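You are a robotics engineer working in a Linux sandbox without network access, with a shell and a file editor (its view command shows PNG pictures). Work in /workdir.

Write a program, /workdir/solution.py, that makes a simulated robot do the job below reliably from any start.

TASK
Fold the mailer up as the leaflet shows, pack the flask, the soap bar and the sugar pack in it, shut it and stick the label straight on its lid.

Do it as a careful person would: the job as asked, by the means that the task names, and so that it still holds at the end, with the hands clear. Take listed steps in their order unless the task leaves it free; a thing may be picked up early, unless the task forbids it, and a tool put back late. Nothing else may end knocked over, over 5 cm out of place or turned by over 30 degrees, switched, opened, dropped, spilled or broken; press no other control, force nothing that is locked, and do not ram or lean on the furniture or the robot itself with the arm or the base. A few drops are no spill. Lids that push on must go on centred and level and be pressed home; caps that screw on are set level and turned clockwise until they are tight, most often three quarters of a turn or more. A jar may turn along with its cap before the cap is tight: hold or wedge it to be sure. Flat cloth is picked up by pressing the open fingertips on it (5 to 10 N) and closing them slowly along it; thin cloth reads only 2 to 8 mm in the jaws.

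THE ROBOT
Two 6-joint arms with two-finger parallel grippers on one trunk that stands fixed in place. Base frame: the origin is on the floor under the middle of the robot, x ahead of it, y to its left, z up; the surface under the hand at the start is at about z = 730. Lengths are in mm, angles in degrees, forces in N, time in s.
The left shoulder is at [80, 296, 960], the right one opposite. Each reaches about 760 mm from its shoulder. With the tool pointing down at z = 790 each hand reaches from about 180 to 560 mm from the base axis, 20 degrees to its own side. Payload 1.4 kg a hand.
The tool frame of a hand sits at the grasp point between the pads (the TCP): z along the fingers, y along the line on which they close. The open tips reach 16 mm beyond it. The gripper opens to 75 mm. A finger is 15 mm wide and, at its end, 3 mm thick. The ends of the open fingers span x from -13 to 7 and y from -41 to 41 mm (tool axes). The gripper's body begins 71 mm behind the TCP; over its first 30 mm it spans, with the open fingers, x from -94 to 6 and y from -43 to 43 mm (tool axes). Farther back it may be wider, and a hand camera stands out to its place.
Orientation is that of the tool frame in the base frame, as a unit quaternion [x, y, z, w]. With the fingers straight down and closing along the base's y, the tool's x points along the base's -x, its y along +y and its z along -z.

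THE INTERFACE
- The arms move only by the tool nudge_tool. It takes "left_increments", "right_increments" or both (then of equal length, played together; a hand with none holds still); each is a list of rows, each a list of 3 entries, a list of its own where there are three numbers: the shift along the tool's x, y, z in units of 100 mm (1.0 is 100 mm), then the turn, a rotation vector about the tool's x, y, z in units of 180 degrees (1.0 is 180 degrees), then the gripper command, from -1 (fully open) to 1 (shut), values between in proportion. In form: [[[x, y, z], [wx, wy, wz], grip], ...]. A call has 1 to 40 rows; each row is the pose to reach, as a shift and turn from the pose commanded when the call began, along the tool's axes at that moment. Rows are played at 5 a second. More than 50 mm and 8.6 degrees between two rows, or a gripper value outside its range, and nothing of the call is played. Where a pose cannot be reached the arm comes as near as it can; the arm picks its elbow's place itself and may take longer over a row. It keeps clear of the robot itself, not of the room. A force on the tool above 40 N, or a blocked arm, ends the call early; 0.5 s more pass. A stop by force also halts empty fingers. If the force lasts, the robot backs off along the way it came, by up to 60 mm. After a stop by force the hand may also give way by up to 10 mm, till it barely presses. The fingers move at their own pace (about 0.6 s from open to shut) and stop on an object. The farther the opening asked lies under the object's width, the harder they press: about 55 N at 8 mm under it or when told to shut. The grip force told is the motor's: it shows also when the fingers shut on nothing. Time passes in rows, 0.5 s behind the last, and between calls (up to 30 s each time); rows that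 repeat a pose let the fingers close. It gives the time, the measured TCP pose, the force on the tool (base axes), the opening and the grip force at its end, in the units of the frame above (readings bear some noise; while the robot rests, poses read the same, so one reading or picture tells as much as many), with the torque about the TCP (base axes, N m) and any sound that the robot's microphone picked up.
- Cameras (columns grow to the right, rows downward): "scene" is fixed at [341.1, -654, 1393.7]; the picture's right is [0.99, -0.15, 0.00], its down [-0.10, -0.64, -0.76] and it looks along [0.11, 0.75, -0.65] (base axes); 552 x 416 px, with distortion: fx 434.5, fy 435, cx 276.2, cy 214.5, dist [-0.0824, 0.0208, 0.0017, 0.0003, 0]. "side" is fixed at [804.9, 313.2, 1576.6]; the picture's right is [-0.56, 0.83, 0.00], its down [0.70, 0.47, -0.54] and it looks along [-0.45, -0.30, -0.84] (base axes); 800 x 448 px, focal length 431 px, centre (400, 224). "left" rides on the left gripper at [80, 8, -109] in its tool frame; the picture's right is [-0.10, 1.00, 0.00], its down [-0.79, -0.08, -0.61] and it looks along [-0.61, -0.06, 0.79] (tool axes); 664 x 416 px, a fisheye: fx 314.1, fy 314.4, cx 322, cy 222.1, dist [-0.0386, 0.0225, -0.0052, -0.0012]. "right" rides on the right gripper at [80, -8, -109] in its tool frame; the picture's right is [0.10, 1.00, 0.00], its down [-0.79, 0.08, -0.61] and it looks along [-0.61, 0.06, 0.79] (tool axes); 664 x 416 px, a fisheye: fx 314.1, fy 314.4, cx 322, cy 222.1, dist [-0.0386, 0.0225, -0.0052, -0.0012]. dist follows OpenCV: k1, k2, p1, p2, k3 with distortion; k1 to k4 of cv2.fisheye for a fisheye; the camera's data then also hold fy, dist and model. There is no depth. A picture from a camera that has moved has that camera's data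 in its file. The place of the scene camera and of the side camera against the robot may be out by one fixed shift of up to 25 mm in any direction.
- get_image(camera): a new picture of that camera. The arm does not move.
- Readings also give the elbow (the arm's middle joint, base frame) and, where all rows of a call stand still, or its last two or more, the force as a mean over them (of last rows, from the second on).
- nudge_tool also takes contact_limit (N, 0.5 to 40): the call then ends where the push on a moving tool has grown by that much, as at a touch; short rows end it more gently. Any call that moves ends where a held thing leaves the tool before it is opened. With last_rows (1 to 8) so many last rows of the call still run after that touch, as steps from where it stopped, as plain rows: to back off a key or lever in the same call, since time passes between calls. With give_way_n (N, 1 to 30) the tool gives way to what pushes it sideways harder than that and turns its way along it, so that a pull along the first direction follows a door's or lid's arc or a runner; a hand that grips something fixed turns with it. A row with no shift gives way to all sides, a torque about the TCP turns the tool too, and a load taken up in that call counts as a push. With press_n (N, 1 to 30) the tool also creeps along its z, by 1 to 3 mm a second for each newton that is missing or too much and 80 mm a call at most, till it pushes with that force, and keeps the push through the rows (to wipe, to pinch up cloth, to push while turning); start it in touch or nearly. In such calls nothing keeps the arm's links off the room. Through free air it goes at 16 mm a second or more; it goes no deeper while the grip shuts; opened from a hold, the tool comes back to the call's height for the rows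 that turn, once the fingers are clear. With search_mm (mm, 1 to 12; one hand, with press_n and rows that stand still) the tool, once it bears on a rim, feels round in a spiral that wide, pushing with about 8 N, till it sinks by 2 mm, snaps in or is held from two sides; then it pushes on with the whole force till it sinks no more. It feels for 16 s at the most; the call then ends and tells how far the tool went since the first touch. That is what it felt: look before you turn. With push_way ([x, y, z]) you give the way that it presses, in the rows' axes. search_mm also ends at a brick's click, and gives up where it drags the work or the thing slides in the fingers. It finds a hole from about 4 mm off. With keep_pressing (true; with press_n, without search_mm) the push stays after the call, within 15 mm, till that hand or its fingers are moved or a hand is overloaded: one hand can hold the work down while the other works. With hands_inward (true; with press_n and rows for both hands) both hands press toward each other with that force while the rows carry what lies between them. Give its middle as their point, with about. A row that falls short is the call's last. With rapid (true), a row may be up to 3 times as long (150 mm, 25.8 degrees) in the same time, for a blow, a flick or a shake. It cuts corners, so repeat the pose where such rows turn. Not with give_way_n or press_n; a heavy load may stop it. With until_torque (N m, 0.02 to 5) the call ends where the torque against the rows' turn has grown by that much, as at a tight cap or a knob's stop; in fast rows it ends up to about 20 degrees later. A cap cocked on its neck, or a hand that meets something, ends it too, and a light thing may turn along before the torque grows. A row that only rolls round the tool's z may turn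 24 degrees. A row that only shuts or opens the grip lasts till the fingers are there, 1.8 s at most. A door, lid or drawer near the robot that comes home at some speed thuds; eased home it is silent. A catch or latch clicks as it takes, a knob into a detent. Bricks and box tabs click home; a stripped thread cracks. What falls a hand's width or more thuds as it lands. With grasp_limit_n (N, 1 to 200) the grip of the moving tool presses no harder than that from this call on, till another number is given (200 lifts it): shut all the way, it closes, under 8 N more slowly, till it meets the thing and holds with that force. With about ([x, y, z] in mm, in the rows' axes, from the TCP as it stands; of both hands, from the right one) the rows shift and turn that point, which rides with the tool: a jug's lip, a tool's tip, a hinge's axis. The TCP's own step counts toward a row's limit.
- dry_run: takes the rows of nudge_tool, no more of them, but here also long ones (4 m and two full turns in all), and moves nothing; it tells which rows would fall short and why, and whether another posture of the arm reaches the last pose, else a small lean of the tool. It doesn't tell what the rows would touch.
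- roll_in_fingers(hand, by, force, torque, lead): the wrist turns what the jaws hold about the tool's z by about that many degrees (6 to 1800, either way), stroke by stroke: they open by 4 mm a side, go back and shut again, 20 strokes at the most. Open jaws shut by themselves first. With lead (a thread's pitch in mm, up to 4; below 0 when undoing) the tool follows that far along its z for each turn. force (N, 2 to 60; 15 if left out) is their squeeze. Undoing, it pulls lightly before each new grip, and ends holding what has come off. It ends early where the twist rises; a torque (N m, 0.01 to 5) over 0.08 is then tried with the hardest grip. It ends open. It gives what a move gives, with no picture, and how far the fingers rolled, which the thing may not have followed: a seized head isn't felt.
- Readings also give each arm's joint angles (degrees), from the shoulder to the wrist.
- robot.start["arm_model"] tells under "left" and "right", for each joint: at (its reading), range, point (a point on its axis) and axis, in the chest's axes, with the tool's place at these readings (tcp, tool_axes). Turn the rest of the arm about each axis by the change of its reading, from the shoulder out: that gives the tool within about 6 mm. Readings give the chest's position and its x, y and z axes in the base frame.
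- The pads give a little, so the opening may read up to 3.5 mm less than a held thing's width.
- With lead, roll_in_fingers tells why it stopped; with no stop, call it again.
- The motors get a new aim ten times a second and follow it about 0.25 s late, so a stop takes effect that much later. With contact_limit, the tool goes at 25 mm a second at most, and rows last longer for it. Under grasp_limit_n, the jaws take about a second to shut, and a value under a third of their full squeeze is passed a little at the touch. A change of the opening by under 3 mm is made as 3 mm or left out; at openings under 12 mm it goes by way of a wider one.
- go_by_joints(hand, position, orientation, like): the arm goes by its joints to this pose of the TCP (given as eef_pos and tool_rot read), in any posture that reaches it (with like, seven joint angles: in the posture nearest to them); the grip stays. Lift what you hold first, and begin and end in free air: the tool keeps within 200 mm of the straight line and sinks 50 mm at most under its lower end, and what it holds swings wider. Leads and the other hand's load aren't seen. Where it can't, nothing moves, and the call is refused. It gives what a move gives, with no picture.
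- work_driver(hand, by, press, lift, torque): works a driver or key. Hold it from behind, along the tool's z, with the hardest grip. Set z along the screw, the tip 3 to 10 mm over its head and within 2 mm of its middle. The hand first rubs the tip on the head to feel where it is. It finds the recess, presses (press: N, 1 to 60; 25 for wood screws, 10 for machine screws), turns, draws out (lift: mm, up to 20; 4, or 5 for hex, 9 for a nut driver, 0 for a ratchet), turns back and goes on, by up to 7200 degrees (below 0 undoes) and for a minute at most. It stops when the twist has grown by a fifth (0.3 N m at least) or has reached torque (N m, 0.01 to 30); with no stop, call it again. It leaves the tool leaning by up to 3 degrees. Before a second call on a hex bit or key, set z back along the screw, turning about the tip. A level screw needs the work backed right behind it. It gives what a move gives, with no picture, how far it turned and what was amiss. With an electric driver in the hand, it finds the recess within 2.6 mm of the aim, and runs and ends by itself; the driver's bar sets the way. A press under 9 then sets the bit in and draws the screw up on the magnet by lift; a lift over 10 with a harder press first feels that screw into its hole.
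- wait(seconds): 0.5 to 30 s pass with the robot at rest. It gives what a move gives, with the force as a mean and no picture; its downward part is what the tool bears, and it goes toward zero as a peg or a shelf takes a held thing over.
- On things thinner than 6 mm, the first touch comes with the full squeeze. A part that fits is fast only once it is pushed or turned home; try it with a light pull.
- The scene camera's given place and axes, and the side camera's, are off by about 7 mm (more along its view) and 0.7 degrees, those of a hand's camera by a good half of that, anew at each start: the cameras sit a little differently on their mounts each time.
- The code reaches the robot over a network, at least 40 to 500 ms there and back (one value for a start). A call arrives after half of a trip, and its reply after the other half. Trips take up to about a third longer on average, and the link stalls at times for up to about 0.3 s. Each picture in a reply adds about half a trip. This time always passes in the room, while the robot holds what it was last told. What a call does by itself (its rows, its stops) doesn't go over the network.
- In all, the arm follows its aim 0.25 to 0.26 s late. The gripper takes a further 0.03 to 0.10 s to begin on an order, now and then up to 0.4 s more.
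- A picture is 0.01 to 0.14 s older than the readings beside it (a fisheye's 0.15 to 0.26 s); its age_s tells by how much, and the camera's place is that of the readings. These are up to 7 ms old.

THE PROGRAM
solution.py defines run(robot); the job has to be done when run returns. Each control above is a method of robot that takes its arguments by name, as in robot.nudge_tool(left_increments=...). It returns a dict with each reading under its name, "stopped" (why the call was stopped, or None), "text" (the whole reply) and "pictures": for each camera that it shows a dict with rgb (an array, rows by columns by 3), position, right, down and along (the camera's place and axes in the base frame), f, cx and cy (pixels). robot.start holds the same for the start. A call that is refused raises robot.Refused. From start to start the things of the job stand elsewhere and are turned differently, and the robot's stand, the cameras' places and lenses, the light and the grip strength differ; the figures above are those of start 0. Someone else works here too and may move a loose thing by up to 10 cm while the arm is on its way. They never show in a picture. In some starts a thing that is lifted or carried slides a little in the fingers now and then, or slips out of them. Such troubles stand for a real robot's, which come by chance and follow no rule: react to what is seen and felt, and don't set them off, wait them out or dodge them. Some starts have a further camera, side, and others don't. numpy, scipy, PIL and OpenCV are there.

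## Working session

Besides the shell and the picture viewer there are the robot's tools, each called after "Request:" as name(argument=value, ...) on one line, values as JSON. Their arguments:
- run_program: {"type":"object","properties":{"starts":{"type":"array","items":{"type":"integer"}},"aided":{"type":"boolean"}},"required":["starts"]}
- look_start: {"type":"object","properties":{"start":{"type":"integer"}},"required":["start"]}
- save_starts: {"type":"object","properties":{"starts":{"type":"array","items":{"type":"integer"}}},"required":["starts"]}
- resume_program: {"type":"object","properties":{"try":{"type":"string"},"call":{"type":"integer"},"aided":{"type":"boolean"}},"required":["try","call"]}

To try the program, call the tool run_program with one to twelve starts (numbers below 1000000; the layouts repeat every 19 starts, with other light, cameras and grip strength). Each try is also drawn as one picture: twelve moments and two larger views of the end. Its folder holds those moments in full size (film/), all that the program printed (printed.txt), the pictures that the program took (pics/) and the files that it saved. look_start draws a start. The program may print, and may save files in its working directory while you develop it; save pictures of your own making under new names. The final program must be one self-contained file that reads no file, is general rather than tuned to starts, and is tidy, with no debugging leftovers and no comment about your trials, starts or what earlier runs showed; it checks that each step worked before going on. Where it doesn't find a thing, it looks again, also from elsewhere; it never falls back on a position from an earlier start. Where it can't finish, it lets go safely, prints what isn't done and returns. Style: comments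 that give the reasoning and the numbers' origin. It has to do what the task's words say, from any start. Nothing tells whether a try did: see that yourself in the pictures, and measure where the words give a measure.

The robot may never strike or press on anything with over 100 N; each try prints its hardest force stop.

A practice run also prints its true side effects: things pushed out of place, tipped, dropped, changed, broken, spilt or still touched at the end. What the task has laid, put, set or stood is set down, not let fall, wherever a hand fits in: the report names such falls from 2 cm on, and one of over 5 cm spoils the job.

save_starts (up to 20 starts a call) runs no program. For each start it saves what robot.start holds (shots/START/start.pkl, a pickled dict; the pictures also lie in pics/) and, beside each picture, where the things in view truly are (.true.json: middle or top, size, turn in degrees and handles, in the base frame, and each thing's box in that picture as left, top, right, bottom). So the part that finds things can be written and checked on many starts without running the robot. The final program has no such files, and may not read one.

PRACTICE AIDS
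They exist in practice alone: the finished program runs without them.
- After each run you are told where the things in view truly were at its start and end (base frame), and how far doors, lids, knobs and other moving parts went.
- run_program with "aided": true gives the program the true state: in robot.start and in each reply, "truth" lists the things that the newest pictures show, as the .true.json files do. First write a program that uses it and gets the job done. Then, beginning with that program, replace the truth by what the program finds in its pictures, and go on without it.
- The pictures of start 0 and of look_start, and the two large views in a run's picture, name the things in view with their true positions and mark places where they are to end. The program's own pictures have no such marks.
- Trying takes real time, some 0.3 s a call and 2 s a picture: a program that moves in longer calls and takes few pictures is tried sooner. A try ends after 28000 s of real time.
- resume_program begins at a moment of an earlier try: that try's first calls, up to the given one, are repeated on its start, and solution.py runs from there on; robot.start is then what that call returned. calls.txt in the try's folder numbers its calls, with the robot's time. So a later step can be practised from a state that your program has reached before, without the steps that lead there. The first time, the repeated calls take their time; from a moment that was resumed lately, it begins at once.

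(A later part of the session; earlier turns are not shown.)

```bash
cd /workdir; cat src/find.py src/bot.py
```

```text
# ---------------------------------------------------------------- finding things

def plane(T, xs, ys):
    """A grid of base-frame points in the xy plane of pose T; its rows follow x, its columns y."""
    x, y = np.meshgrid(xs, ys, indexing='ij')
    return apply(T, np.stack([x, y, 0 * x], -1))


def find_blank(picture):
    """The flat blank's pose, and the share of it that is seen there: its outline is laid over
    the picture's warm colours, at every place and turn."""
    xs, ys, own = np.arange(-250, 1150, 6), np.arange(-800, 800, 6), np.arange(-330, 331, 6)
    colours, seen = picture.sample(plane(pose([0, 0, TABLE + CARD]), xs, ys), cv2.blur(picture.rgb, (3, 3)))
    red, green, blue = np.moveaxis(colours + 4.0, -1, 0)
    warmth = np.log(red / blue)
    card = (warmth > 0.25) & (warmth < 0.85) & (green > 1.1 * blue) & (red > green)
    votes = (seen * (green > 45) * np.where(card, 1, -1)).astype(np.float32)        # the dark arms have no vote
    best = 0, None
    for yaw in range(-180, 180, 3):
        grid = plane(pose(R=rot('z', -yaw)), own, own)
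        shape = np.any([inside(panel.outline, grid) for panel in PANELS.values()], 0).astype(np.float32)
        template = 2 * shape - cv2.dilate(shape, np.ones((9, 9)))
        scores = cv2.matchTemplate(votes, template, cv2.TM_CCORR) / np.abs(template).sum()
        i, j = np.unravel_index(scores.argmax(), scores.shape)
        if scores[i, j] > best[0]:
            best = scores[i, j], pose([xs[i] - own[0], ys[j] - own[0], TABLE], rot('z', yaw))
    return best


# What things look like from above, print reading along x: rectangles (x from, x to, y from, y to; mm),
# their colours after white balance, and how far their sides go down.
WOOD, PAPER = (112, 120, 116), (215, 215, 210)
LOOKS = {
    'flask': (((-46.5, 33, -22, 22), (195, 195, 175), 16), ((-37, 24, 0, 16.5), (105, 155, 110), 0), ((33, 46.5, -8, 8), (55, 135, 70), 16)),
    'soap bar': (((-37, 37, -23, 23), (215, 160, 180), 20), ((-37, 37, 0, 23), (205, 105, 140), 0)),
    'sugar pack': (((-35, 35, -24, 24), (205, 135, 45), 20), ((-35, 35, 0, 24), (170, 100, 60), 0)),
    'label': (((-60, 60, 2, 118), (62, 64, 72), 75), ((-42.5, 42.5, -23, 23), PAPER, 0), ((11, 36, -15, 3), (140, 140, 137), 0)),
}
ITEMS = {'flask': (93, 44, 20), 'soap bar': (74, 46, 20), 'sugar pack': (70, 48, 20)}
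FEEDER_SIZE = (120, 118, 75)        # its middle lies 59 mm behind the label's


def tones(colour):
    """Two hues and the brightness, against the table's. They level off, so that glare and shade change little."""
    red, green, blue = np.moveaxis(np.log((colour + 15.0) / np.add(WOOD, 15)), -1, 0)
    return np.float32(np.stack([np.tanh(KK * (red - green)), np.tanh(KB * (blue - green)), KW * np.tanh(1.5 * green)], -1))
KK, KB, KW = 4, 2.5, 0.7


def paint(looks, slope, step):
    """A thing as it shows in the plane of its top, seen along rays of this slope (x and y by z). Also gives the first pixel's place."""
    patches = [(np.add(rect, np.repeat(slope * depth * t, 2)), 0.7 * np.array(colour)) for t in np.linspace(1, 0.2, 5)
               for rect, colour, depth in looks if depth] + [look[:2] for look in looks]
    rects = np.array([rect for rect, _ in patches])
    xs, ys = [np.arange(rects[:, k].min() - 10, rects[:, k + 1].max() + 10, step) for k in (0, 2)]
    drawing = np.full((len(xs), len(ys), 3), WOOD, float)
    for (a, b, c, d), colour in patches:
        share = np.outer(*[np.clip(np.minimum(v - low, high - v) / step + 0.5, 0, 1) for v, low, high in ((xs, a, b), (ys, c, d))])
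        drawing += share[..., None] * (colour - drawing)
    return drawing, np.array([xs[0], ys[0], 0])


def match(picture, looks, T, reach, step, turns):
    """Lay a thing's looks over the picture, in the plane of pose T: up to `reach` from T and at these turns.
    Returns the best correlation and the pose that gives it."""
    eye = apply(inv(T), picture.T[:3, 3])
    slope = eye / max(eye[2] + looks[0][2], np.hypot(*eye[:2]) / 1.5)
    drawing, corner = paint(looks, np.zeros(2), step)
    half = int((reach + np.linalg.norm(corner[:2] + step * np.array(drawing.shape[:2])) + looks[0][2] * np.hypot(*slope[:2])) / step)
    span = np.arange(-half, half + 1) * step
    grid = plane(T, span, span)
    colours, seen = picture.sample(grid, cv2.blur(picture.colour, (3, 3)))
    colours[~seen | (picture.sample(grid, picture.covered)[0] > 0)] = WOOD
    view, best = tones(cv2.GaussianBlur(colours, None, 1.5 / step)), (0, T)
    for turn in turns:
        drawing, corner = paint(looks, (slope @ rot('z', turn))[:2], step)
        template = tones(cv2.GaussianBlur(drawing, None, 1.5 / step))
        turned = cv2.warpAffine(view, cv2.getRotationMatrix2D((half, half), -turn, 1), view.shape[:2], borderMode=cv2.BORDER_REPLICATE)
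        contrast = cv2.matchTemplate(turned, template, cv2.TM_CCOEFF) / np.sum((template - template.mean((0, 1))) ** 2)
        scores = cv2.matchTemplate(turned, template, cv2.TM_CCOEFF_NORMED) * np.clip(contrast / 0.6, 0, 1)
        xs, ys = span[:scores.shape[0]] - corner[0], span[:scores.shape[1]] - corner[1]
        i, j = np.unravel_index(np.argmax(scores - (np.hypot(xs[:, None], ys) > reach)), scores.shape)
        if scores[i, j] > best[0]:
            best = scores[i, j], T @ pose(R=rot('z', turn)) @ pose([xs[i], ys[j], 0])
    return best


def find(picture, looks, T, reach):
    """As match, at all turns, from coarse to fine."""
    every = np.arange(0.0, 360, 10)
    for stage in ((reach, 4, every), (25, 3, every), (8, 1.5, np.arange(-9, 9.1, 1.5)), (3, 1, np.arange(-2, 2.1, 0.5))):
        score, T = match(picture, looks, T, *stage)
    return score, T


# ---------------------------------------------------------------- moving

UP = np.array([0, 0, 1.0])
PRESS = -12.5 * UP      # N; with the card's friction of 0.35 it holds the blank against the creases' 3 N
LEVERS = (8, 8, 7, 5, 4, 2.5)       # about how far the hand moves (mm) for a degree of each joint


class Stopped(Failure):
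    """The robot ended a move early."""


def other(hand):
    return HANDS[hand == 'left']


class Bot:
    """Moves the hands along true poses, making up for the arms' errors, softness and friction."""

    def __init__(self, robot):
        self.robot = robot
        self.arms = {hand: Arm(robot.start, hand) for hand in HANDS}
        self.tracker = Tracker(self.arms)
        self.things = {}            # name: Block
        self.gains = {}             # each camera's white balance
        self.clicks = 0
        self.read(robot.start)

    def read(self, reply):
        self.reply = reply
        self.clicks += str(reply.get('heard')).count('click')
        for arm in self.arms.values():
            arm.take_reading(reply)

    def anchor(self, hand):
        """Rows count from the robot's last command, which is not known at the start or after a stop.
        A move by the joints, to where the hand already is, sets it."""
        arm = self.arms[hand]
        T = arm.read_pose(arm.goal)
        self.robot.go_by_joints(hand=hand, position=T[:3, 3].tolist(), like=np.insert(arm.goal, 2, 0).tolist(),
                                orientation=Rotation.from_matrix(T[:3, :3]).as_quat().tolist())
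        arm.told, arm.adrift = arm.goal, False
        self.read(self.robot.wait(seconds=0.5))

    def picture(self, name, data=None):
        picture = Picture(name, data or self.robot.get_image(camera=name)['pictures'][name])
        if name in HANDS:
            picture.q, picture.way = self.arms[name].q, self.arms[name].way
        picture.T = self.tracker.camera(picture)[0]
        picture.colour = picture.rgb * self.gains.get(name, np.float32(1))
        picture.covered = np.zeros(picture.rgb.shape[:2], np.uint8)
        for arm in self.arms.values():
            draw_arm(picture.covered, picture, arm)
        return picture

    def look(self, *names, moved=0, changed=None):
        """Take pictures and bring the mailer's state up to date. It may have moved by about so many mm,
        and these creases are now expected at these angles. Returns how many edge points fit."""
        pictures = [self.picture(name) for name in names]
        self.tracker.loosen(moved, changed or {})
        self.tracker.search(pictures)
        return sum(self.tracker.observe(picture) for picture in pictures)

    def send(self, hand, table, carrying=False, **options):
        """Play rows of commanded joint angles and opening, split where they pass the robot's 50 mm and 8.6 degrees."""
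        arm = self.arms[hand]
        table = np.vstack([[*arm.told, arm.opening], table])
        poses = [arm.read_pose(row[:6]) for row in table]
        parts = [int(np.divide(gap(A, B), (45, 7.5)).max()) + 1 for A, B in zip(poses, poses[1:])]
        at = np.concatenate([i + np.arange(1, n + 1) / n for i, n in enumerate(parts)])
        table = np.array([np.interp(at, np.arange(len(table)), column) for column in table.T]).T
        back, rows = inv(poses[0]), []
        for row in table[:40]:
            step = untwist(back @ arm.read_pose(row[:6]))
            rows.append([(step[:3] / 100).tolist(), (step[3:] / 180).tolist(), 1 - row[6] / 37.5])
        self.read(self.robot.nudge_tool(**{hand + '_increments': rows}, **options))
        stopped = self.reply['stopped'] or ''
        number = re.search(r'row (\d+)', stopped)
        done = int(number[1]) if number else len(rows)
        arm.told, arm.opening = table[done - 1, :6], float(table[done - 1, 6])
        if stopped or 'out of reach' in self.reply['text']:
            idle = self.arms[other(hand)]
            kept = [*idle.told, idle.opening]
            for one in (arm, idle) if stopped else (arm,):
                one.told, one.adrift = one.q, True      # the robot now holds the poses that it has got to
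            # Card that slides along the pads also counts as a thing that has left the tool.
            if carrying or 'left the tool' not in stopped:
                arm.goal, arm.push, idle.push = arm.q, np.zeros(6), np.zeros(6)
                raise Stopped(f'the {hand} hand was stopped ({stopped or "out of reach"})')
            if idle.push.any():
                self.send(idle.hand, [kept])
            done -= 1
        if done < len(table):
            self.send(hand, table[done:], carrying, **options)

    def follow(self, hand, joints, openings, push=None, point=TIP, hold=2, **options):
        """Run through these joint angles, each command ahead by the joint's friction lag. The joints are
        springs, so a push (N, at this point of the tool) is made by commanding them further still."""
        arm = self.arms[hand]
        commands, reached = [], arm.q
        for k, q in enumerate(joints):
            way = np.clip((q - reached) / 0.15, -1, 1)
            reached = np.where(np.abs(way) == 1, q, reached)
            share = min((k + 1) / min(len(joints), 4), 1)
            wanted = np.zeros(6) if push is None else arm.give(q, np.asarray(push, float), point)
            command = q + way * np.where(way > 0, arm.lag[1], arm.lag[0]) + (1 - share) * arm.push + share * wanted
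            commands.append(np.clip(command, arm.range[:, 0] + 0.5, arm.range[:, 1] - 0.5))
        arm.goal, arm.push = joints[-1], wanted
        table = np.c_[commands, np.clip(openings, 0, 75)]
        self.send(hand, np.vstack([table] + [table[-1:]] * hold), **options)

    def here(self, hand):
        return self.arms[hand].true_pose(self.arms[hand].goal, 0)

    def go(self, hand, *path, opening=None, speed=20, **options):
        """Lead the hand through these poses in straight lines; speed is in mm per row (5 rows a second).
        The opening is one value, set at once, or a list with a value for each pose."""
        arm = self.arms[hand]
        path = [self.here(hand), *path]
        opening = arm.opening if opening is None else opening
        stops = [opening] * len(path) if np.isscalar(opening) else [arm.opening, *opening]
        joints, openings = [], []
        for A, B, a, b in zip(path, path[1:], stops, stops[1:]):
            length, angle = gap(A, B)
            count = int(max(length / speed, abs(b - a) / speed, angle / min(5, speed / 2))) + 1
            if len(path) == 2 and (arm.push.any() or options.get('push') is not None):
                count = max(count, 4)
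            for t in np.arange(1, count + 1) / count:
                joints.append(arm.solve(between(A, B, t)))
                openings.append(a + t * (b - a))
        worst = min(joints, key=arm.leeway)
        if arm.leeway(worst) < -2:
            raise Failure(f'the {hand} hand cannot reach that far (joints {worst.round()})')
        self.follow(hand, joints, openings, **options)

    def creep(self, hand, T, back):
        """Come to a pose in two equal legs from `back` away; the first shows how far each joint trails here."""
        arm = self.arms[hand]
        self.go(hand, pose(back) @ T, hold=0)
        before = arm.goal
        self.go(hand, pose(np.divide(back, 2)) @ T, speed=6)
        for j in np.flatnonzero(np.abs(arm.goal - before) > 0.4):
            forward = arm.goal[j] > before[j]
            arm.lag[int(forward), j] = np.clip((arm.told[j] - arm.q[j]) * (1 if forward else -1), 0.2, 2)
        self.go(hand, T, speed=6)

    # ------------------------------------------------------------ keeping clear

    def posture(self, hand, T=None, opening=None, tip=None):
        """An arm's balls, as commanded and as they truly are: now, or with its hand at T and, if a tip
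        is given, pressing down with it."""
        arm = self.arms[hand]
        if T is None:
            return balls(arm, arm.told, arm.opening), placed(arm, arm.goal, arm.opening)[1]
        q = arm.solve(T, 0)
        read, true = placed(arm, q, opening, T)
        return read if tip is None else balls(arm, q + arm.give(q, PRESS, tip), opening), true

    def spare(self, body, beside=None, card=None, touching=False, but=()):
        """The room (mm) that an arm has beyond what it needs: from the robot's stand, the table, the things
        on it, the other arm (beside) and the card (a k-d tree). Touching lets the fingers off the last and the table."""
        read, true = body
        free = true[2 * len(ROUGH_FINGER):] if touching else true
        room = [np.maximum(read[:, 0] - PLATFORM[0], read[:, 2] - PLATFORM[1]) - read[:, 3], free[:, 2] - free[:, 3] - TABLE - 8]
        room += [thing.distance(true[:, :3]) - true[:, 3] - 8 for name, thing in self.things.items() if name not in but]
        if beside is not None:
            room += [distance(read, beside[0]) - GUARD, distance(true, beside[1]) - 15]
        if card is not None:
            room.append(card.query(free[:, :3], distance_upper_bound=120)[0] - free[:, 3] - (4 if touching else 12))
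        return min(np.min(r) for r in room)

    def card(self, angles=None, M=None):
        return cKDTree(card_points(self.tracker.M if M is None else M, {**self.tracker.angles, **(angles or {})}))

    def rate(self, hand, keys, beside=None, cards=None, but=()):
        """How well a hand fits these poses and openings: 1 with room to spare, below 0 not at all."""
        arm, worst = self.arms[hand], 1.0
        for key in keys:
            worst = min(worst, (arm.leeway(arm.solve(key[0], 0)) - 1.5) / 10)
        for key, card in zip(keys, cards or [None] * len(keys)):
            if worst > -0.5:
                worst = min(worst, self.spare(self.posture(hand, *key), beside, card, True, but) / 15)
        return worst

    def choose(self, options, rating, what):
        """The first of the options that is about as good as the best."""
        scores = []
        for option in options:
            scores.append(rating(*option))
            if scores[-1] > 0.8:
                break
        if max(scores) < -0.25:
            raise Failure(f'no hand can get at {what}')
        return options[int(np.argmax(scores))]

    def travel(self, hand, T, opening=None, but=(), speed=30):
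        """Go to T through free air, by the joints, round whatever is in the way."""
        arm = self.arms[hand]
        if arm.adrift:
            self.anchor(hand)
        opening = arm.opening if opening is None else opening
        start, end = arm.goal, arm.solve(T)
        if arm.leeway(end) < -2:
            raise Failure(f'the {hand} hand cannot reach that far (joints {end.round()})')
        beside, card, wide = self.posture(other(hand)), self.card(), max(opening, arm.opening)

        def spare(q):
            return self.spare(placed(arm, q, wide), beside, card, but=but)

        def steps(a, b, size):
            return np.linspace(a, b, int(np.abs((b - a) * LEVERS).max() / size) + 2)[1:]

        def raised(q, by):
            return arm.solve(pose([0, 0, by]) @ arm.true_pose(q, 0))

        def routes():
            yield []
            for by in (40, 90, 150):
                yield from ([raised(start, by)], [raised(end, by)], [raised(start, by), raised(end, by)])
            chance = np.random.default_rng(0)
            for k in range(400):
                ways = [raised(q, chance.uniform(0, 120)) + chance.normal(0, 5 + k / 20, 6) for q in (start, end)]
                yield ways if k % 2 else [sum(ways) / 2]

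        def needed(q):
            # Where the hand starts or ends close to something, the way must lead straight off it.
            return min([0] + [room + 0.2 * np.abs((q - at) * LEVERS).max() for at, room in ends]) - 2

        ends = [(q, spare(q)) for q in (start, end)]
        for ways in routes():
            stops = [start, *ways, end]
            if all(arm.leeway(q) > 0 for q in ways) and all(
                    spare(q) > needed(q) for a, b in zip(stops, stops[1:]) for q in steps(a, b, 15)):
                joints = np.vstack([steps(a, b, speed) for a, b in zip(stops, stops[1:])])
                return self.follow(hand, list(joints), [opening] * len(joints))
        raise Failure(f'the {hand} hand finds no free way')

    def park(self, hand):
        T = pose([310, 380 if hand == 'left' else -380, 970], DOWN)
        if gap(T, self.arms[hand].true_pose())[0] > 30:
            self.travel(hand, T)

    # ------------------------------------------------------------ getting one's bearings

    # Poses of the left hand (the right one's mirror them) from which it looks at the blank: x, y from the blank,
    # height, and bearing, pitch and lean. They work each joint through the range in which it is used later.
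    VIEWS = ((330, 60, 210, 180, 0, 0), (450, 220, 150, 90, 25, 0), (330, 130, 140, 180, 10, 40), (340, 60, 130, 100, 25, 30),
             (400, 40, 130, 220, -10, 0), (330, 90, 130, 180, 20, -20), (420, 200, 140, 80, 0, -20))

    def find_mailer(self):
        """Find the blank, and measure each arm's errors on it."""
        for hand in HANDS:
            self.park(hand)
        score, M = max((find_blank(self.picture(name)) for name in ('scene', *HANDS)), key=lambda found: found[0])
        if score < 0.3:
            raise Failure('the flat mailer is not to be seen')
        self.tracker.put(M)
        self.first_look('scene')
        for hand, s in zip(HANDS, (1, -1)):
            good = 0
            for x, y, z, bearing, pitch, lean in self.VIEWS:
                T = pose([x, s * (y + np.clip(s * self.tracker.M[1, 3], 0, 120)), TABLE + z], upright(s * bearing, pitch, s * lean))
                if self.rate(hand, [(T, 75)]) > 0:
                    self.travel(hand, T, 75)
                    good += bool(self.look(hand) if good > 2 else self.first_look(hand))
            if good < 3:
                raise Failure(f'the {hand} camera does not make out the mailer')
            self.park(hand)

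    def first_look(self, name):
        """A look from a camera whose place is so uncertain that the blank has to be searched for."""
        picture = self.picture(name)
        score, M = find_blank(picture)
        off = gap(M, self.tracker.M) if score else (np.inf, 0)
        if off[0] < 120 and off[1] < 15:
            picture.T = self.tracker.M @ inv(M) @ picture.T
            self.gains[name] = white_balance(picture, card_points(self.tracker.M, {}))
            picture.colour = picture.rgb * self.gains[name]
        return self.tracker.observe(picture)
```

```bash
cd /workdir; sed -n 1,260p src/fold.py
```

```text
# ---------------------------------------------------------------- folding

SIDES = {'left': -1, 'right': 1}        # the sign of the mailer's X
ROLLED = {'outer': 89.6, 'top': 80.4, 'inner': 98.9, 'front ear': 89.5, 'back ear': 89.5}


def sprung(peak):
    """The angle at which a crease comes to rest after it has been folded this far (measured on this card)."""
    return max(0.58 * (peak - 11), 0)


class Folder(Bot):
    """The steps that fold the blank."""

    def at(self, p, R, point=TIP):
        """The hand's pose with this point of the tool at p; p and R are in the mailer's frame."""
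        return self.tracker.M @ pose(p, R) @ pose(-np.asarray(point, float))

    def dwell(self):
        """A crease takes its full set in about ten seconds."""
        self.read(self.robot.wait(seconds=12))

    def against(self, name, angles, spot, R):
        """The pose in which the shut fingers just touch a panel's outer face, their tips at this spot of it."""
        P = panel_poses(self.tracker.M, {**self.tracker.angles, **angles})[name]
        T = pose(apply(P, [*spot, 0]), self.tracker.M[:3, :3] @ R) @ pose(-TIP)
        points = apply(inv(P) @ T, both(FINGER, 0))
        return pose(-points[inside(PANELS[name].outline, points), 2].max() * P[:3, 2]) @ T

    # ------------------------------------------------------------ one hand folds a panel that lies on the table

    def prise_pose(self, name, along, way, pitch, behind, tilt, opening, height=2):
        """The inner fingertip on the parent panel, `behind` the crease, with the hand tilted about it."""
        panel = PANELS[name]
        R = upright(np.degrees(np.arctan2(*way * panel.axis[1::-1])), pitch, way * tilt)
        tip = [5 if pitch else 0, -np.sign(R[:, 1] @ panel.out) * opening / 2, 16]
        return self.at(panel.at * [1, 1, 0] - behind * panel.out + along * panel.axis + height * UP, R, tip), tip

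    def prise_plan(self, name, peak, tilt):
        """Where the inner finger stands, and the steps of one pass: tilt, jaw opening there, opening asked."""
        panel, rest = PANELS[name], max(self.tracker.angles[name], 0)
        length = ((panel.outline - panel.at[:2]) @ panel.out[:2]).max()
        # The jaws open 75 mm; 5 mm are left beside the edge. The panel stops where its edge meets the inner pad.
        behind = max(min(70 - length * cos(rest), length * cos(180 - peak + tilt) / cos(tilt) + 3), 7)
        peak = min(peak, 180 + tilt - np.degrees(np.arccos(behind * cos(tilt) / length)))
        shut = (CARD + behind * sin(peak)) / sin(180 - peak + tilt)
        edge, high = behind + length * cos(rest), length * sin(rest)
        # Under about 36 degrees to the jaws' line the edge sticks to the pad and is lifted by the tilt alone;
        # beyond that it slides up the pad as the jaws close.
        if rest > 36:
            # The tilt comes before the closing: near the crease the outer tip would need so much force that the inner one slid.
            wide = behind * cos(tilt) + np.sqrt(max((0.7 * length) ** 2 - (behind * sin(tilt)) ** 2, 0))
            steps = [(0, min(edge, behind + 14), 0), (tilt, wide, 0), (tilt, shut, 0)]
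        else:
            rise = min(high + behind * sin(tilt), length)
            slant = np.degrees(np.arcsin(rise / length))
            steps = [(0 if rest > 8 else -3, edge, 18), (tilt, behind * cos(tilt) + length * cos(slant) - 2, 14)]
            if slant > 38 and peak > tilt + slant:
                steps.append((tilt, shut, 0))
            else:
                peak = tilt + slant
        return behind, steps, peak

    def prise_options(self, name):
        middle = (PANELS[name].outline @ PANELS[name].axis[:2]).mean()
        alongs = {'front': (55, -55, 85, -85, 28, -28), 'left inner': (0, 8, -8), 'right inner': (0, 8, -8)}
        return [(hand, along, way, pitch, tilt) for tilt, pitch in ((45, 30), (38, 30), (38, 15), (30, 30), (30, 15), (30, 0))
                for hand in (HANDS[::-1] if 'right' in name else HANDS)
                for along in alongs.get(name, [np.sign(middle) * 86]) for way in (1, -1)]

    def rate_prise(self, name, peak, card, hand, along, way, pitch, tilt):
        behind, steps, _ = self.prise_plan(name, peak, tilt)
        keys = []
        for angle, width, height in ((0, 75, 2), (*steps[-1][:2], 2), (0, 75, 80)):
            T, tip = self.prise_pose(name, along, way, pitch, behind, angle, width, height)
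            keys.append((T, width, tip if height == 2 else None))
        return self.rate(hand, keys, cards=[card] * 3) - (45 - tilt) / 100

    def prise(self, name, peak):
        """One pass: press the parent panel with one fingertip and bring the panel up with the other finger."""
        card = self.card({name: 0})
        hand, along, way, pitch, tilt = self.choose(
            self.prise_options(name), lambda *option: self.rate_prise(name, peak, card, *option), f'the {name} panel')
        behind, steps, peak = self.prise_plan(name, peak, tilt)

        def place(*state):
            return self.prise_pose(name, along, way, pitch, behind, *state)

        self.park(other(hand))
        self.travel(hand, place(0, 75, 80)[0], 75)
        self.look(hand)
        T, tip = place(steps[0][0], 75)
        self.creep(hand, T, 36 * UP)
        self.go(hand, T, push=PRESS, point=tip)
        for k, (angle, width, squeeze) in enumerate(steps):
            T, tip = place(angle, width)
            self.go(hand, T, opening=[width - squeeze], push=PRESS, point=tip, grasp_limit_n=14,
                    speed=10 if squeeze and k else 5, hold=1 if k else 5)
        self.dwell()
        T, tip = place(tilt / 2, 75)
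        self.go(hand, place(tilt, max(width, 50))[0], T, opening=[max(width, 50), 75], push=PRESS / 2, point=tip, speed=8, hold=0)
        self.go(hand, place(10, 75, 10)[0], place(0, 75, 80)[0])
        self.look(hand, moved=8, changed={name: sprung(peak)})

    def fold_flat(self, name, least, peak):
        """Fold a panel, pass by pass, till it stays at the least angle or more."""
        for _ in range(12):
            if self.tracker.angles[name] >= least:
                return
            self.prise(name, peak)
        raise Failure(f'the {name} panel does not stay up')

    # ------------------------------------------------------------ pinching a panel that stands

    def pinch_pose(self, name, spot, heading, flip, angles=None):
        """The pads on this spot of a panel, with the fingers pointing along this heading in the flat blank.
        Flip (1 or -1) picks the side of the camera."""
        P = panel_poses(self.tracker.M, {**self.tracker.angles, **(angles or {})})[name]
        y, z = np.array([0, 0, flip]), np.array([cos(heading), sin(heading), 0])
        return P @ pose([*spot, CARD / 2], np.array([np.cross(y, z), y, z]).T) @ pose([0, 0, -8])

    def pinch(self, hand, place, opening=40, force=55, back=65, aside=0, push=None):
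        """Close the jaws on card at the pose that place() gives once the hand has had a look.
        For card that leans, they come in this far aside, along the mailer's X."""
        self.travel(hand, place() @ pose([0, 0, -back]), opening)
        self.look(hand, moved=2)
        T = place()
        self.creep(hand, pose(aside * self.tracker.M[:3, 0]) @ T, -50 * T[:3, 2])
        if push is not None:
            self.go(hand, T, push=push / 3)
        self.go(hand, T, opening=[0], grasp_limit_n=force, speed=10, hold=4, push=push)
        if self.arms[hand].width < 1:
            raise Failure(f'the {hand} hand has missed the card')

    def let_go(self, hand, opening=35, back=65):
        T = self.here(hand)
        if self.arms[hand].push.any():
            self.go(hand, T)
        self.go(hand, T, opening=[opening], speed=10)
        self.go(hand, T @ pose([0, 0, -back]))

    def hold_front(self, holder, X=72):
        """Hold the front wall, and by it the blank, this far towards the holder's own end."""
        s = SIDES[holder]

        def place(pitch):
            return self.pinch_pose('front', (s * X, -104), 90 + s * pitch, -s)

        def rating(*option):
            return self.rate(holder, [(place(*option), 40), (place(*option) @ pose([0, 0, -65]), 40)], cards=[self.card()] * 2)

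        option = self.choose([(34,), (26,), (18,)], rating, 'the front wall')
        self.park(other(holder))
        self.pinch(holder, lambda: place(*option))

    def fold_front_ear(self, side):
        """The shut fingers sweep the ear round. The wall is held, or it would tip inwards and jam the ear on the floor."""
        name, s = side + ' front ear', SIDES[side]

        def path(bearing, pitch):
            R = upright(-90 + s * bearing, pitch)
            return [self.against(name, {name: angle}, (s * 136, -98), R) for angle in (-25, 0, 25, 50, 75, 100, 125, 155, 185)]

        def rating(*option):
            poses = path(*option)
            return self.rate(side, [(T, 0) for T in poses[::2] + [pose(45 * UP) @ poses[0]]], self.posture(other(side)))

        option = self.choose([(bearing, pitch) for pitch in (30, 15) for bearing in (90, 60, 120, 30)], rating, f'the {name}')
        self.travel(side, pose(45 * UP) @ path(*option)[0], 0)
        self.look(side, moved=3)
        poses = path(*option)
        self.go(side, poses[0], hold=0)
        self.go(side, *poses[1:], speed=8, hold=15)
        self.go(side, *poses[-2:1:-1], pose(50 * UP) @ poses[2], speed=12)
        self.look(side, moved=3, changed={name: sprung(172)})

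    def swing_side(self, side, X, opening, start, *stops):
        """Pinch a side's inner wall at this distance from the middle and lead the side through these sets of
        angles (outer wall, top strip, inner wall). Start gives the set at which it is taken."""
        chain, s = [f'{side} {part}' for part in ('outer', 'top', 'inner')], SIDES[side]

        def place(pitch, angles):
            return self.pinch_pose(chain[2], (s * X, 0), 90 + s * (90 - pitch), s, dict(zip(chain, angles)))

        def first(pitch):
            return place(pitch, start(*[self.tracker.angles[name] for name in chain]))

        def rating(pitch):
            keys = [(first(pitch) @ pose([0, 0, -80]), opening), (first(pitch), opening)] + [(place(pitch, stop), 3) for stop in stops]
            return self.rate(side, keys, self.posture(other(side)))

        pitch, = self.choose([(10,), (25,), (0,)], rating, f'the {side} side')
        self.pinch(side, lambda: first(pitch), opening, 55, 80)
        last = start(*[self.tracker.angles[name] for name in chain])
        for stop in stops:
            self.go(side, *[place(pitch, row) for row in np.linspace(last, stop, 6)[1:]], speed=8, hold=8,
                    push=-5 * UP if stop[0] < 10 else None)
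            last = stop
        self.let_go(side, opening, 80)

    def crease_side(self, side):
        """Swing a side up once, so that a finger can get under it. Then break the crease of the narrow top strip,
        which else stays straight while the soft one beside it takes the bend, and the tabs miss their slots."""
        chain = [f'{side} {part}' for part in ('outer', 'top', 'inner')]
        self.swing_side(side, 210, 30, lambda *rest: rest, (95, 0, 5), (45, 0, 15))
        self.look(side, moved=4, changed=dict(zip(chain, (42, 0, 25))))
        # The pads now cover the inner wall and the strip, and 3 mm more; the table backs the outer wall.
        self.swing_side(side, 171, 44, lambda outer, top, inner: (outer, top + inner / 2, 0), (4, 105, 0), (85, 30, 0), (45, 45, 0))
        self.look(side, moved=4, changed=dict(zip(chain, (40, 45, 10))))

    def raise_back(self, holder):
        """Swing the back wall up by its standing ears. A wrist turns through only half of the way, and the lid's
        weight would tip the blank if it were let go, so the hands take turns. The holder stays."""
        for hand, start, end in ((other(holder), 0, 52), (holder, 46, 87)):
            s, name = SIDES[hand], hand + ' back ear'

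            def place(slant, ear, angle):
                return self.pinch_pose(name, (s * 138, 86), 90 + s * (90 + slant), s, {name: ear, 'back': angle})

            def rating(slant, ear):
                T = place(slant, ear, start)
                return self.rate(hand, [(T @ pose([0, 0, -65]), 30), (T, 30), (place(slant, ear, end), 3)],
                                 self.posture(other(hand)), [self.card(), self.card(), self.card({'back': end})])

            grip = self.choose([(start + more, ear) for ear in (90, 86) for more in (0, -5, 5, -10)], rating, f'the {name}')
            self.pinch(hand, lambda: place(*grip, self.tracker.angles['back']), 36, aside=s * 45 * cos(self.tracker.angles[name]))
            if hand == holder:
                self.let_go(other(hand), 25)
            M, now = self.tracker.M, self.tracker.angles['back']
            goal = self.site if hand == holder else M
            self.go(hand, *[between(M, goal, t) @ inv(M) @ place(*grip, now + t * (end - now)) for t in np.linspace(0, 1, 7)[1:]],
                    speed=8, push=-2 * UP)
            self.tracker.put(goal)
            self.look(other(holder), moved=8, changed={'back': end - 2, name: grip[1]})

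    def side_pose(self, side, Y, Z, pitch):
        """The jaws astride the box's side, with their tips at this place."""
        return self.at([SIDES[side] * 100, Y, Z], upright(-90, pitch))

    def hold_back_ear(self, side):
        """Take over the back wall by this ear. The fingertips stand on the floor and keep the box from sliding."""
        def rating(pitch):
            T = self.side_pose(side, 16, 6, pitch)
            return self.rate(side, [(T @ pose([0, 0, -90]), 44), (T, 44)], self.posture(other(side)), [self.card()] * 2)

        pitch, = self.choose([(35,), (30,), (25,)], rating, f'the {side} back ear')
        self.pinch(side, lambda: self.side_pose(side, 16, 6, pitch), 44, back=90, push=-10 * UP)
        self.let_go(other(side), 30, 90)
        return pitch

    def draw_down(self, side, wall, pitch):
        """Push an ear's end down to the floor, which draws its wall upright."""
        Y = {'front': -16, 'back': 22}[wall]
        self.go(side, self.here(side))
        self.go(side, self.here(side), self.side_pose(side, Y, 30, pitch), opening=[30, 30], speed=8)
        self.go(side, self.here(side), opening=[0], speed=10, grasp_limit_n=25, hold=4)
        self.go(side, self.side_pose(side, Y, 24, pitch), push=-16 * UP, hold=5)
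```

```bash
cd /workdir; sed -n 261,480p src/fold.py; cat src/pack.py
```

```text
    # ------------------------------------------------------------ rolling a side

    # The two fingertips' way, as distance from the box's middle and height: the leading one pushes the side up
    # and then folds the inner wall over and down, the other keeps the outer wall upright.
    ROLL = (((180, 80), (223, 19)), ((117, 81), (160, 20)), ((101, 86), (143, 26)), ((91, 93), (129, 39)), ((80, 90), (115, 45)),
            ((71, 82), (101, 44)), ((62, 66), (102, 34)), ((70, 42), (106, 30)), ((86, 38), (106, 36)), ((99.9, 38), (100, 38)))

    def roll_path(self, side, pitch, Y):
        s, keys = SIDES[side], []
        for lead, trail in self.ROLL:
            across = np.subtract(trail, lead)
            lean = 90 - np.degrees(np.arctan2(across[0], -across[1]))
            X, Z = lead + across / 2
            keys.append((self.at([s * X, Y, Z], upright(-90, pitch, -s * lean)), float(np.linalg.norm(across))))
        return keys

    def roll(self, side):
        def rating(*option):
            keys = self.roll_path(side, *option)
            return self.rate(side, [keys[k] for k in (1, 5, 7, 9)], self.posture(other(side)), [None] * 2 + [self.card({side + ' outer': 90})] * 2)

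        option = self.choose([(30, -5), (20, -20), (35, 5)], rating, f'the {side} side')
        T, opening = self.roll_path(side, *option)[0]
        self.travel(side, T @ pose([0, 0, -25]), opening)
        self.look(side, moved=3)
        for k, (T, opening) in enumerate(self.roll_path(side, *option)):
            self.go(side, T, opening=[opening], speed=6, grasp_limit_n=200, push=-3 * UP if k > 5 else None)
        self.tracker.loosen(0, {f'{side} {part}': angle for part, angle in ROLLED.items()})

    def seat(self, side):
        """With the jaws just loose, push the rolled side down so that its tabs find their slots."""
        T, before = self.here(side), self.clicks
        self.go(side, T, opening=[7.5], grasp_limit_n=200, hold=5)
        for force in (8, 14, 20, 26):
            if self.clicks < before + 2:
                self.go(side, T, push=-force * UP, hold=5)
        self.go(side, T)

    def press_home(self, side):
        """Press on a rolled side's ridge, harder step by step, till its two tabs have clicked."""
        def place(bearing, lean, Z=66):
            return self.at([SIDES[side] * 99, -4, Z], upright(bearing, 0, lean * cos(bearing)))

        def rating(*option):
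            return self.rate(side, [(place(*option), 0, TIP), (place(*option, 120), 0)], cards=[self.card()] * 2)

        option = self.choose([(bearing, lean) for lean in (8, 15) for bearing in (0, 180)], rating, f'the {side} ridge')
        self.travel(side, place(*option, 120), 0)
        self.look(side, moved=3)
        T, before = place(*option), self.clicks
        self.creep(side, T, 36 * UP)
        for force in (8, 12, 16, 20, 25, 30):
            if self.clicks < before + 2:
                self.go(side, T, push=-force * UP, hold=4)
        self.go(side, T)
        self.go(side, place(*option, 120))

    def crease_all(self):
        for side in HANDS:
            self.fold_flat(side + ' back ear', 90, 178)
        for side in HANDS:
            self.fold_flat(side + ' inner', 32, 90)
        self.fold_flat('front', 78, 150)
        for side in HANDS:
            self.hold_front(other(side))
            self.fold_front_ear(side)
            self.crease_side(side)
            self.let_go(other(side))

    def fold_body(self):
        self.park('left')
        self.raise_back('left')
        pitch = self.hold_back_ear('right')
        self.roll('left')
        self.go('left', self.here('left'), opening=[5.5], hold=4)
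        self.draw_down('right', 'front', pitch)
        self.seat('left')
        for opening in (30, 0):
            self.go('left', self.here('left'), opening=[opening], hold=5)
        self.go('left', self.here('left'), push=-10 * UP)
        self.let_go('right', 30, 90)
        self.roll('right')
        self.seat('right')
        for hand in HANDS:
            self.let_go(hand, 30, 90)
            self.park(hand)
        for side in HANDS:
            self.press_home(side)
            self.park(side)

    # ------------------------------------------------------------ the lid

    def lid_pose(self, spot, heading, flip, ahead=0):
        """As pinch_pose on the lid, but with the tips at the spot and the jaws' middle this far ahead of the card."""
        return self.pinch_pose('lid', spot, heading, flip) @ pose([0, flip * ahead, -8])

    def hold_lid(self, hand):
        """Pinch across a flat wing's crease, below the reach of the tuck flap."""
        s = SIDES[hand]

        def place(height, slope, flip):
            return self.lid_pose((s * 74, height), 90 + s * (90 + slope), flip)

        def rating(*option):
            return self.rate(hand, [(place(*option) @ pose([0, 0, -85]), 40), (place(*option), 40)], cards=[self.card()] * 2)

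        option = self.choose([(160, 25, s), (168, 25, -s), (160, 15, s), (168, 40, -s)], rating, 'the lid')
        self.park(other(hand))
        self.pinch(hand, lambda: place(*option), back=85)

    # The front fingertip's way over a flap: how far beyond the crease and ahead of the lid it is (mm),
    # and its push in these two directions (N). The creases take about 0.3 and 0.1 N m.
    TUCK = ((70, 30, 0, 0), (38, 30, 0, 0), (25, 36, 0, 0), (10, 39, -2, 0), (0, 40, -4.5, 0), (-5, 40, -5.5, 0))
    WING = ((72, -18, 0, 0), (40, -18, 0, 0), (35, 20, -1.3, 2.2), (20, 35, -2.2, 1.3), (0, 40, -2.5, 0), (-20, 35, -2.2, -1.3), (-38, 35, 0, 0))

    def fold_flap(self, hand, name, grips, way, peak=None):
        """One finger pushes a flap over and the jaws slide astride the fold; closing, they bring it to the peak angle.
        A grip is the place along the crease, and the fingers' heading and flip."""
        panel, width, depth = PANELS[name], 44, 38

        def place(along, heading, flip, beyond, ahead, opening=width):
            spot = panel.at + beyond * panel.out + along * np.abs(panel.axis)
            return self.lid_pose(spot[:2], heading, flip, ahead - opening / 2)

        def rating(*grip):
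            return self.rate(hand, [(place(*grip, *way[k][:2]), width) for k in (0, 1, -1)], self.posture(other(hand)),
                             [self.card()] * 2 + [self.card({name: 140})])

        grip = self.choose(grips, rating, f'the {name}')
        self.travel(hand, place(*grip, *way[0][:2]), width)
        self.look(hand, moved=2)
        lid = panel_poses(self.tracker.M, self.tracker.angles)['lid'][:3, :3]
        for beyond, ahead, outwards, forwards in way[1:]:
            self.go(hand, place(*grip, beyond, ahead), speed=6, push=lid @ (outwards * panel.out + forwards * UP))
        if peak:
            shut = CARD + depth * np.tan(np.radians(180 - peak))
            self.go(hand, place(*grip, -depth, shut - CARD / 2, shut), opening=[shut], speed=5, grasp_limit_n=200, hold=4)
        self.dwell()
        if peak:
            self.go(hand, place(*grip, -30, 65, 75), place(*grip, 25, 65, 75), opening=[75, 75], speed=8)
        else:
            self.go(hand, place(*grip, 20, 38), place(*grip, 60, 34), speed=8)

    def fold_tuck(self, hand):
        """A push from behind would move the soft arms sooner than this long crease, so the flap is first turned in a pinch."""
        s = SIDES[hand]

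        def place(pitch, angle):
            return self.pinch_pose('tuck', (s * 50, 275), -90 - s * pitch, s, {'tuck': angle})

        def rating(pitch):
            return self.rate(hand, [(place(pitch, 0) @ pose([0, 0, -65]), 40), (place(pitch, 80), 3)], self.posture(other(hand)))

        pitch, = self.choose([(55,), (45,), (35,)], rating, 'the tuck flap')
        self.pinch(hand, lambda: place(pitch, 0))
        self.go(hand, *[place(pitch, angle) for angle in (20, 40, 60, 80)], speed=8)
        self.dwell()
        self.go(hand, place(pitch, 62), place(pitch, 46), speed=8)
        self.let_go(hand)
        self.look(hand, moved=4, changed={'tuck': 46})
        self.fold_tuck2(hand)

    def fold_tuck2(self, hand):
        s = SIDES[hand]
        self.fold_flap(hand, 'tuck', [(s * 50, -90 - s * pitch, s) for pitch in (40, 50, 60)], self.TUCK)
        self.look(hand, moved=4, changed={'tuck': 60, 'lid': 0})

    def fold_wing(self, side):
        s = SIDES[side]
        self.fold_flap(side, side + ' wing', [(Y, 90 + s * (90 + slope), flip * s) for Y, slope, flip in
                                              ((164, 10, 1), (164, 20, 1), (170, 18, -1))], self.WING, 162)
        self.look(side, moved=4, changed={side + ' wing': 94, 'lid': 0})

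    # The angles of lid and tuck flap, the hand's lean towards the front, its opening, and its push to the back and upwards (N).
    NIP = ((12, 64, 0, 54, -0.7, -1), (23, 72, 0, 54, -0.3, -1.8), (24, 86, -4, 54, 1.2, -3.4), (21, 98, -8, 54, 2, -4.6),
           (18, 110, -12, 54, 2.7, -6), (18, 112, -12, 40, 2.7, -6))
    SHUT = ((20, 112, -12, 40, 0.8, -3.5), (32, 112, -2, 40, 1, -3), (45, 112, 11, 40, 1.1, -2.6), (58, 112, 24, 40, 1.2, -2.4),
            (68, 112, 32, 40, 1.2, -2.2))

    def shut(self, hand):
        """Only the tuck flap's spring keeps the lid shut, so it is folded no further than it must be to pass the front wall.
        One fingertip pushes it down, the jaws nip the fold, and so they lead it into the box."""
        s = SIDES[hand]

        def place(pitch, lid, tuck, lean, opening):
            R = rot('x', lean) @ upright(-90 + s * 90, pitch)
            tip = [5, -np.sign(R[1, 1]) * opening / 2, 16]
            flap = panel_poses(np.eye(4), {'back': 90, 'lid': lid, 'tuck': tuck})['tuck']
            return self.at(apply(flap, [0, PANELS['tuck'].at[1] + 36, 0]), R, tip), opening, tip

        def first(pitch):
            return place(pitch, self.tracker.angles['lid'], self.tracker.angles['tuck'], 0, 54)[0]

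        def rating(pitch):
            return self.rate(hand, [(pose(30 * UP) @ first(pitch), 54)] + [place(pitch, *step[:4])[:2] for step in self.SHUT[::2]])

        pitch, = self.choose([(20,), (30,), (40,), (50,)], rating, 'the lid')
        self.travel(hand, pose(30 * UP) @ first(pitch), 54)
        self.look(hand, moved=2)
        self.creep(hand, first(pitch), 30 * UP)
        for *state, back, up in self.NIP + self.SHUT:
            T, opening, tip = place(pitch, *state)
            self.go(hand, T, opening=[opening], speed=6, push=self.tracker.M[:3, :3] @ [0, back, up], point=tip, grasp_limit_n=200)
        for angle, lean, opening, force in ((70, 30, 60, 2.5), (73, -10, 60, 3), (90, -10, 60, 5), (90, -10, 60, 10)):
            R = rot('x', lean) @ upright(-90 + s * 90, pitch)
            tip = [5, np.sign(R[1, 1]) * opening / 2, 16]
            lid = panel_poses(np.eye(4), {'back': 90, 'lid': angle})['lid']
            self.go(hand, self.at(apply(lid, [0, PANELS['tuck'].at[1] - 34, 0]), R, tip), opening=[opening], speed=6, push=-force * UP, point=tip)

    def fold_flaps(self):
        self.hold_lid('left')
        self.fold_tuck('right')
        self.fold_wing('right')
        self.let_go('left', 35, 85)
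        self.hold_front('right', 45)
        self.go('right', self.here('right'), push=-6 * UP)
        self.fold_wing('left')
        self.let_go('right')
        self.park('right')


# ---------------------------------------------------------------- packing

class Packer(Folder):
    """The steps that handle the goods."""

    # Where each item goes in the box (X, Y), and how far it leans as it is set down: the fingers
    # thicken by 20 degrees towards the hand and would else meet the side walls.
    BERTHS = {'soap bar': (57, 10, -15), 'sugar pack': (-57, 10, 15), 'flask': (0, 5, 0)}

    def view_poses(self, point, height):
        """Poses of a hand whose camera looks at this point from about this far above."""
        for slant in (10, 30, 45):
            for bearing in (180, 140, 220, 100, 260):
                eye = point + height * (UP + np.tan(np.radians(slant)) * rot('z', bearing)[:, 0])
                # Pitched so, the camera sees the point well clear of the fingers.
                yield pose(eye, upright(bearing, slant - 15)) @ pose([-80, 0, 109])

    def peer(self, hand, point, height=210):
        """A picture of this point from above."""
        card = self.card()
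        T, = self.choose([(T,) for T in self.view_poses(point, height)], lambda T: self.rate(hand, [(T, 75)], cards=[card]), 'a view')
        self.travel(hand, T, 75)
        return self.picture(hand)

    def locate(self, hand, name):
        thing = self.things[name]
        top = pose([0, 0, thing.size[2]])
        score, T = find(self.peer(hand, thing.T[:3, 3]), LOOKS[name], thing.T @ top, 120)
        thing.T = T @ inv(top)
        return score

    def slide(self, hands, T, goal, spots, opening, force, what):
        """Press two fingertips on one of these spots of something flat, and draw it from pose T to the goal."""
        def place(spot, bearing, pitch, t):
            return between(T, goal, t) @ pose(spot, upright(bearing, pitch)) @ pose([-5 * np.sign(pitch), 0, -16])

        def rating(hand, *touch):
            keys = [(place(*touch, t), opening, TIP) for t in (0, 1)] + [(pose(50 * UP) @ place(*touch, 0), opening)]
            return self.rate(hand, keys, cards=[card] * 3, but=[what])

        card = self.card()
        hand, *touch = self.choose([(hand, spot, bearing, pitch) for pitch in (0, 25, 45, -20) for hand in hands for spot in spots
                                    for bearing in range(-90, 270, 45)], rating, f'the {what}')
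        self.park(other(hand))
        self.travel(hand, pose(50 * UP) @ place(*touch, 0), opening)
        self.creep(hand, place(*touch, 0), 36 * UP)
        self.go(hand, place(*touch, 0), push=-force * UP)
        way = unit(place(*touch, 1)[:3, 3] - place(*touch, 0)[:3, 3])
        self.go(hand, *[place(*touch, t) for t in (0.25, 0.5, 0.75, 1)], speed=8, push=force * (0.3 * way - UP))
        self.go(hand, place(*touch, 1))
        self.go(hand, pose(50 * UP) @ place(*touch, 1))

    @staticmethod
    def grip(way, pitch):
        """The hand's pose in an item's frame, with the jaws across its width."""
        return pose([0, 0, 11], upright(90 + 90 * way, pitch)) @ pose([0, 0, -11])

    def pack(self, name):
        hand, thing = 'left', self.things[name]
        X, Y, lean = self.BERTHS[name]
        self.locate(hand, name)

        def berth(way, pitch):
            item = pose([X, Y, CARD + abs(sin(lean)) * thing.size[1] / 2], rot('y', lean) @ rot('z', 90 * way))
            return self.tracker.M @ item @ self.grip(way, pitch)

        def rating(*grip):
            T = thing.T @ self.grip(*grip)
            return self.rate(hand, [(T, 75), (pose(60 * UP) @ T, 75), (berth(*grip), 50)], cards=[self.card()] * 2 + [None], but=ITEMS)

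        grip = self.choose([(way, pitch) for pitch in (33, 40) for way in (1, -1)], rating, f'the {name}')
        T = thing.T @ self.grip(*grip)
        self.travel(hand, pose(60 * UP) @ T, 75)
        self.picture(hand)
        self.creep(hand, T, 40 * UP)
        self.go(hand, T, opening=0, grasp_limit_n=10, hold=8)
        self.robot.say('width', self.arms[hand].width)
        self.go(hand, pose(100 * UP) @ T, carrying=True)
        self.picture(hand)
        del self.things[name]
        self.arms[hand].load = apply(inv(self.grip(*grip)), thing.skin())
        out = pose(self.tracker.M[:3, :3] @ [-X / 3, -5, 85])
        self.travel(hand, out @ berth(*grip))
        self.look(hand, moved=2)
        T = berth(*grip)
        self.creep(hand, T, 0.6 * out[:3, 3])
        self.go(hand, T, push=-2 * UP)
        T = pose(6 * self.tracker.M[:3, 1]) @ T
        self.go(hand, T, speed=3)
        self.go(hand, T, opening=self.arms[hand].width + 7, hold=4)
        self.arms[hand].load = np.zeros((0, 3))
        self.go(hand, pose(self.tracker.M[:3, :3] @ [-X / 3, -25, 85]) @ T, speed=12)
        self.look(hand, moved=4)
```

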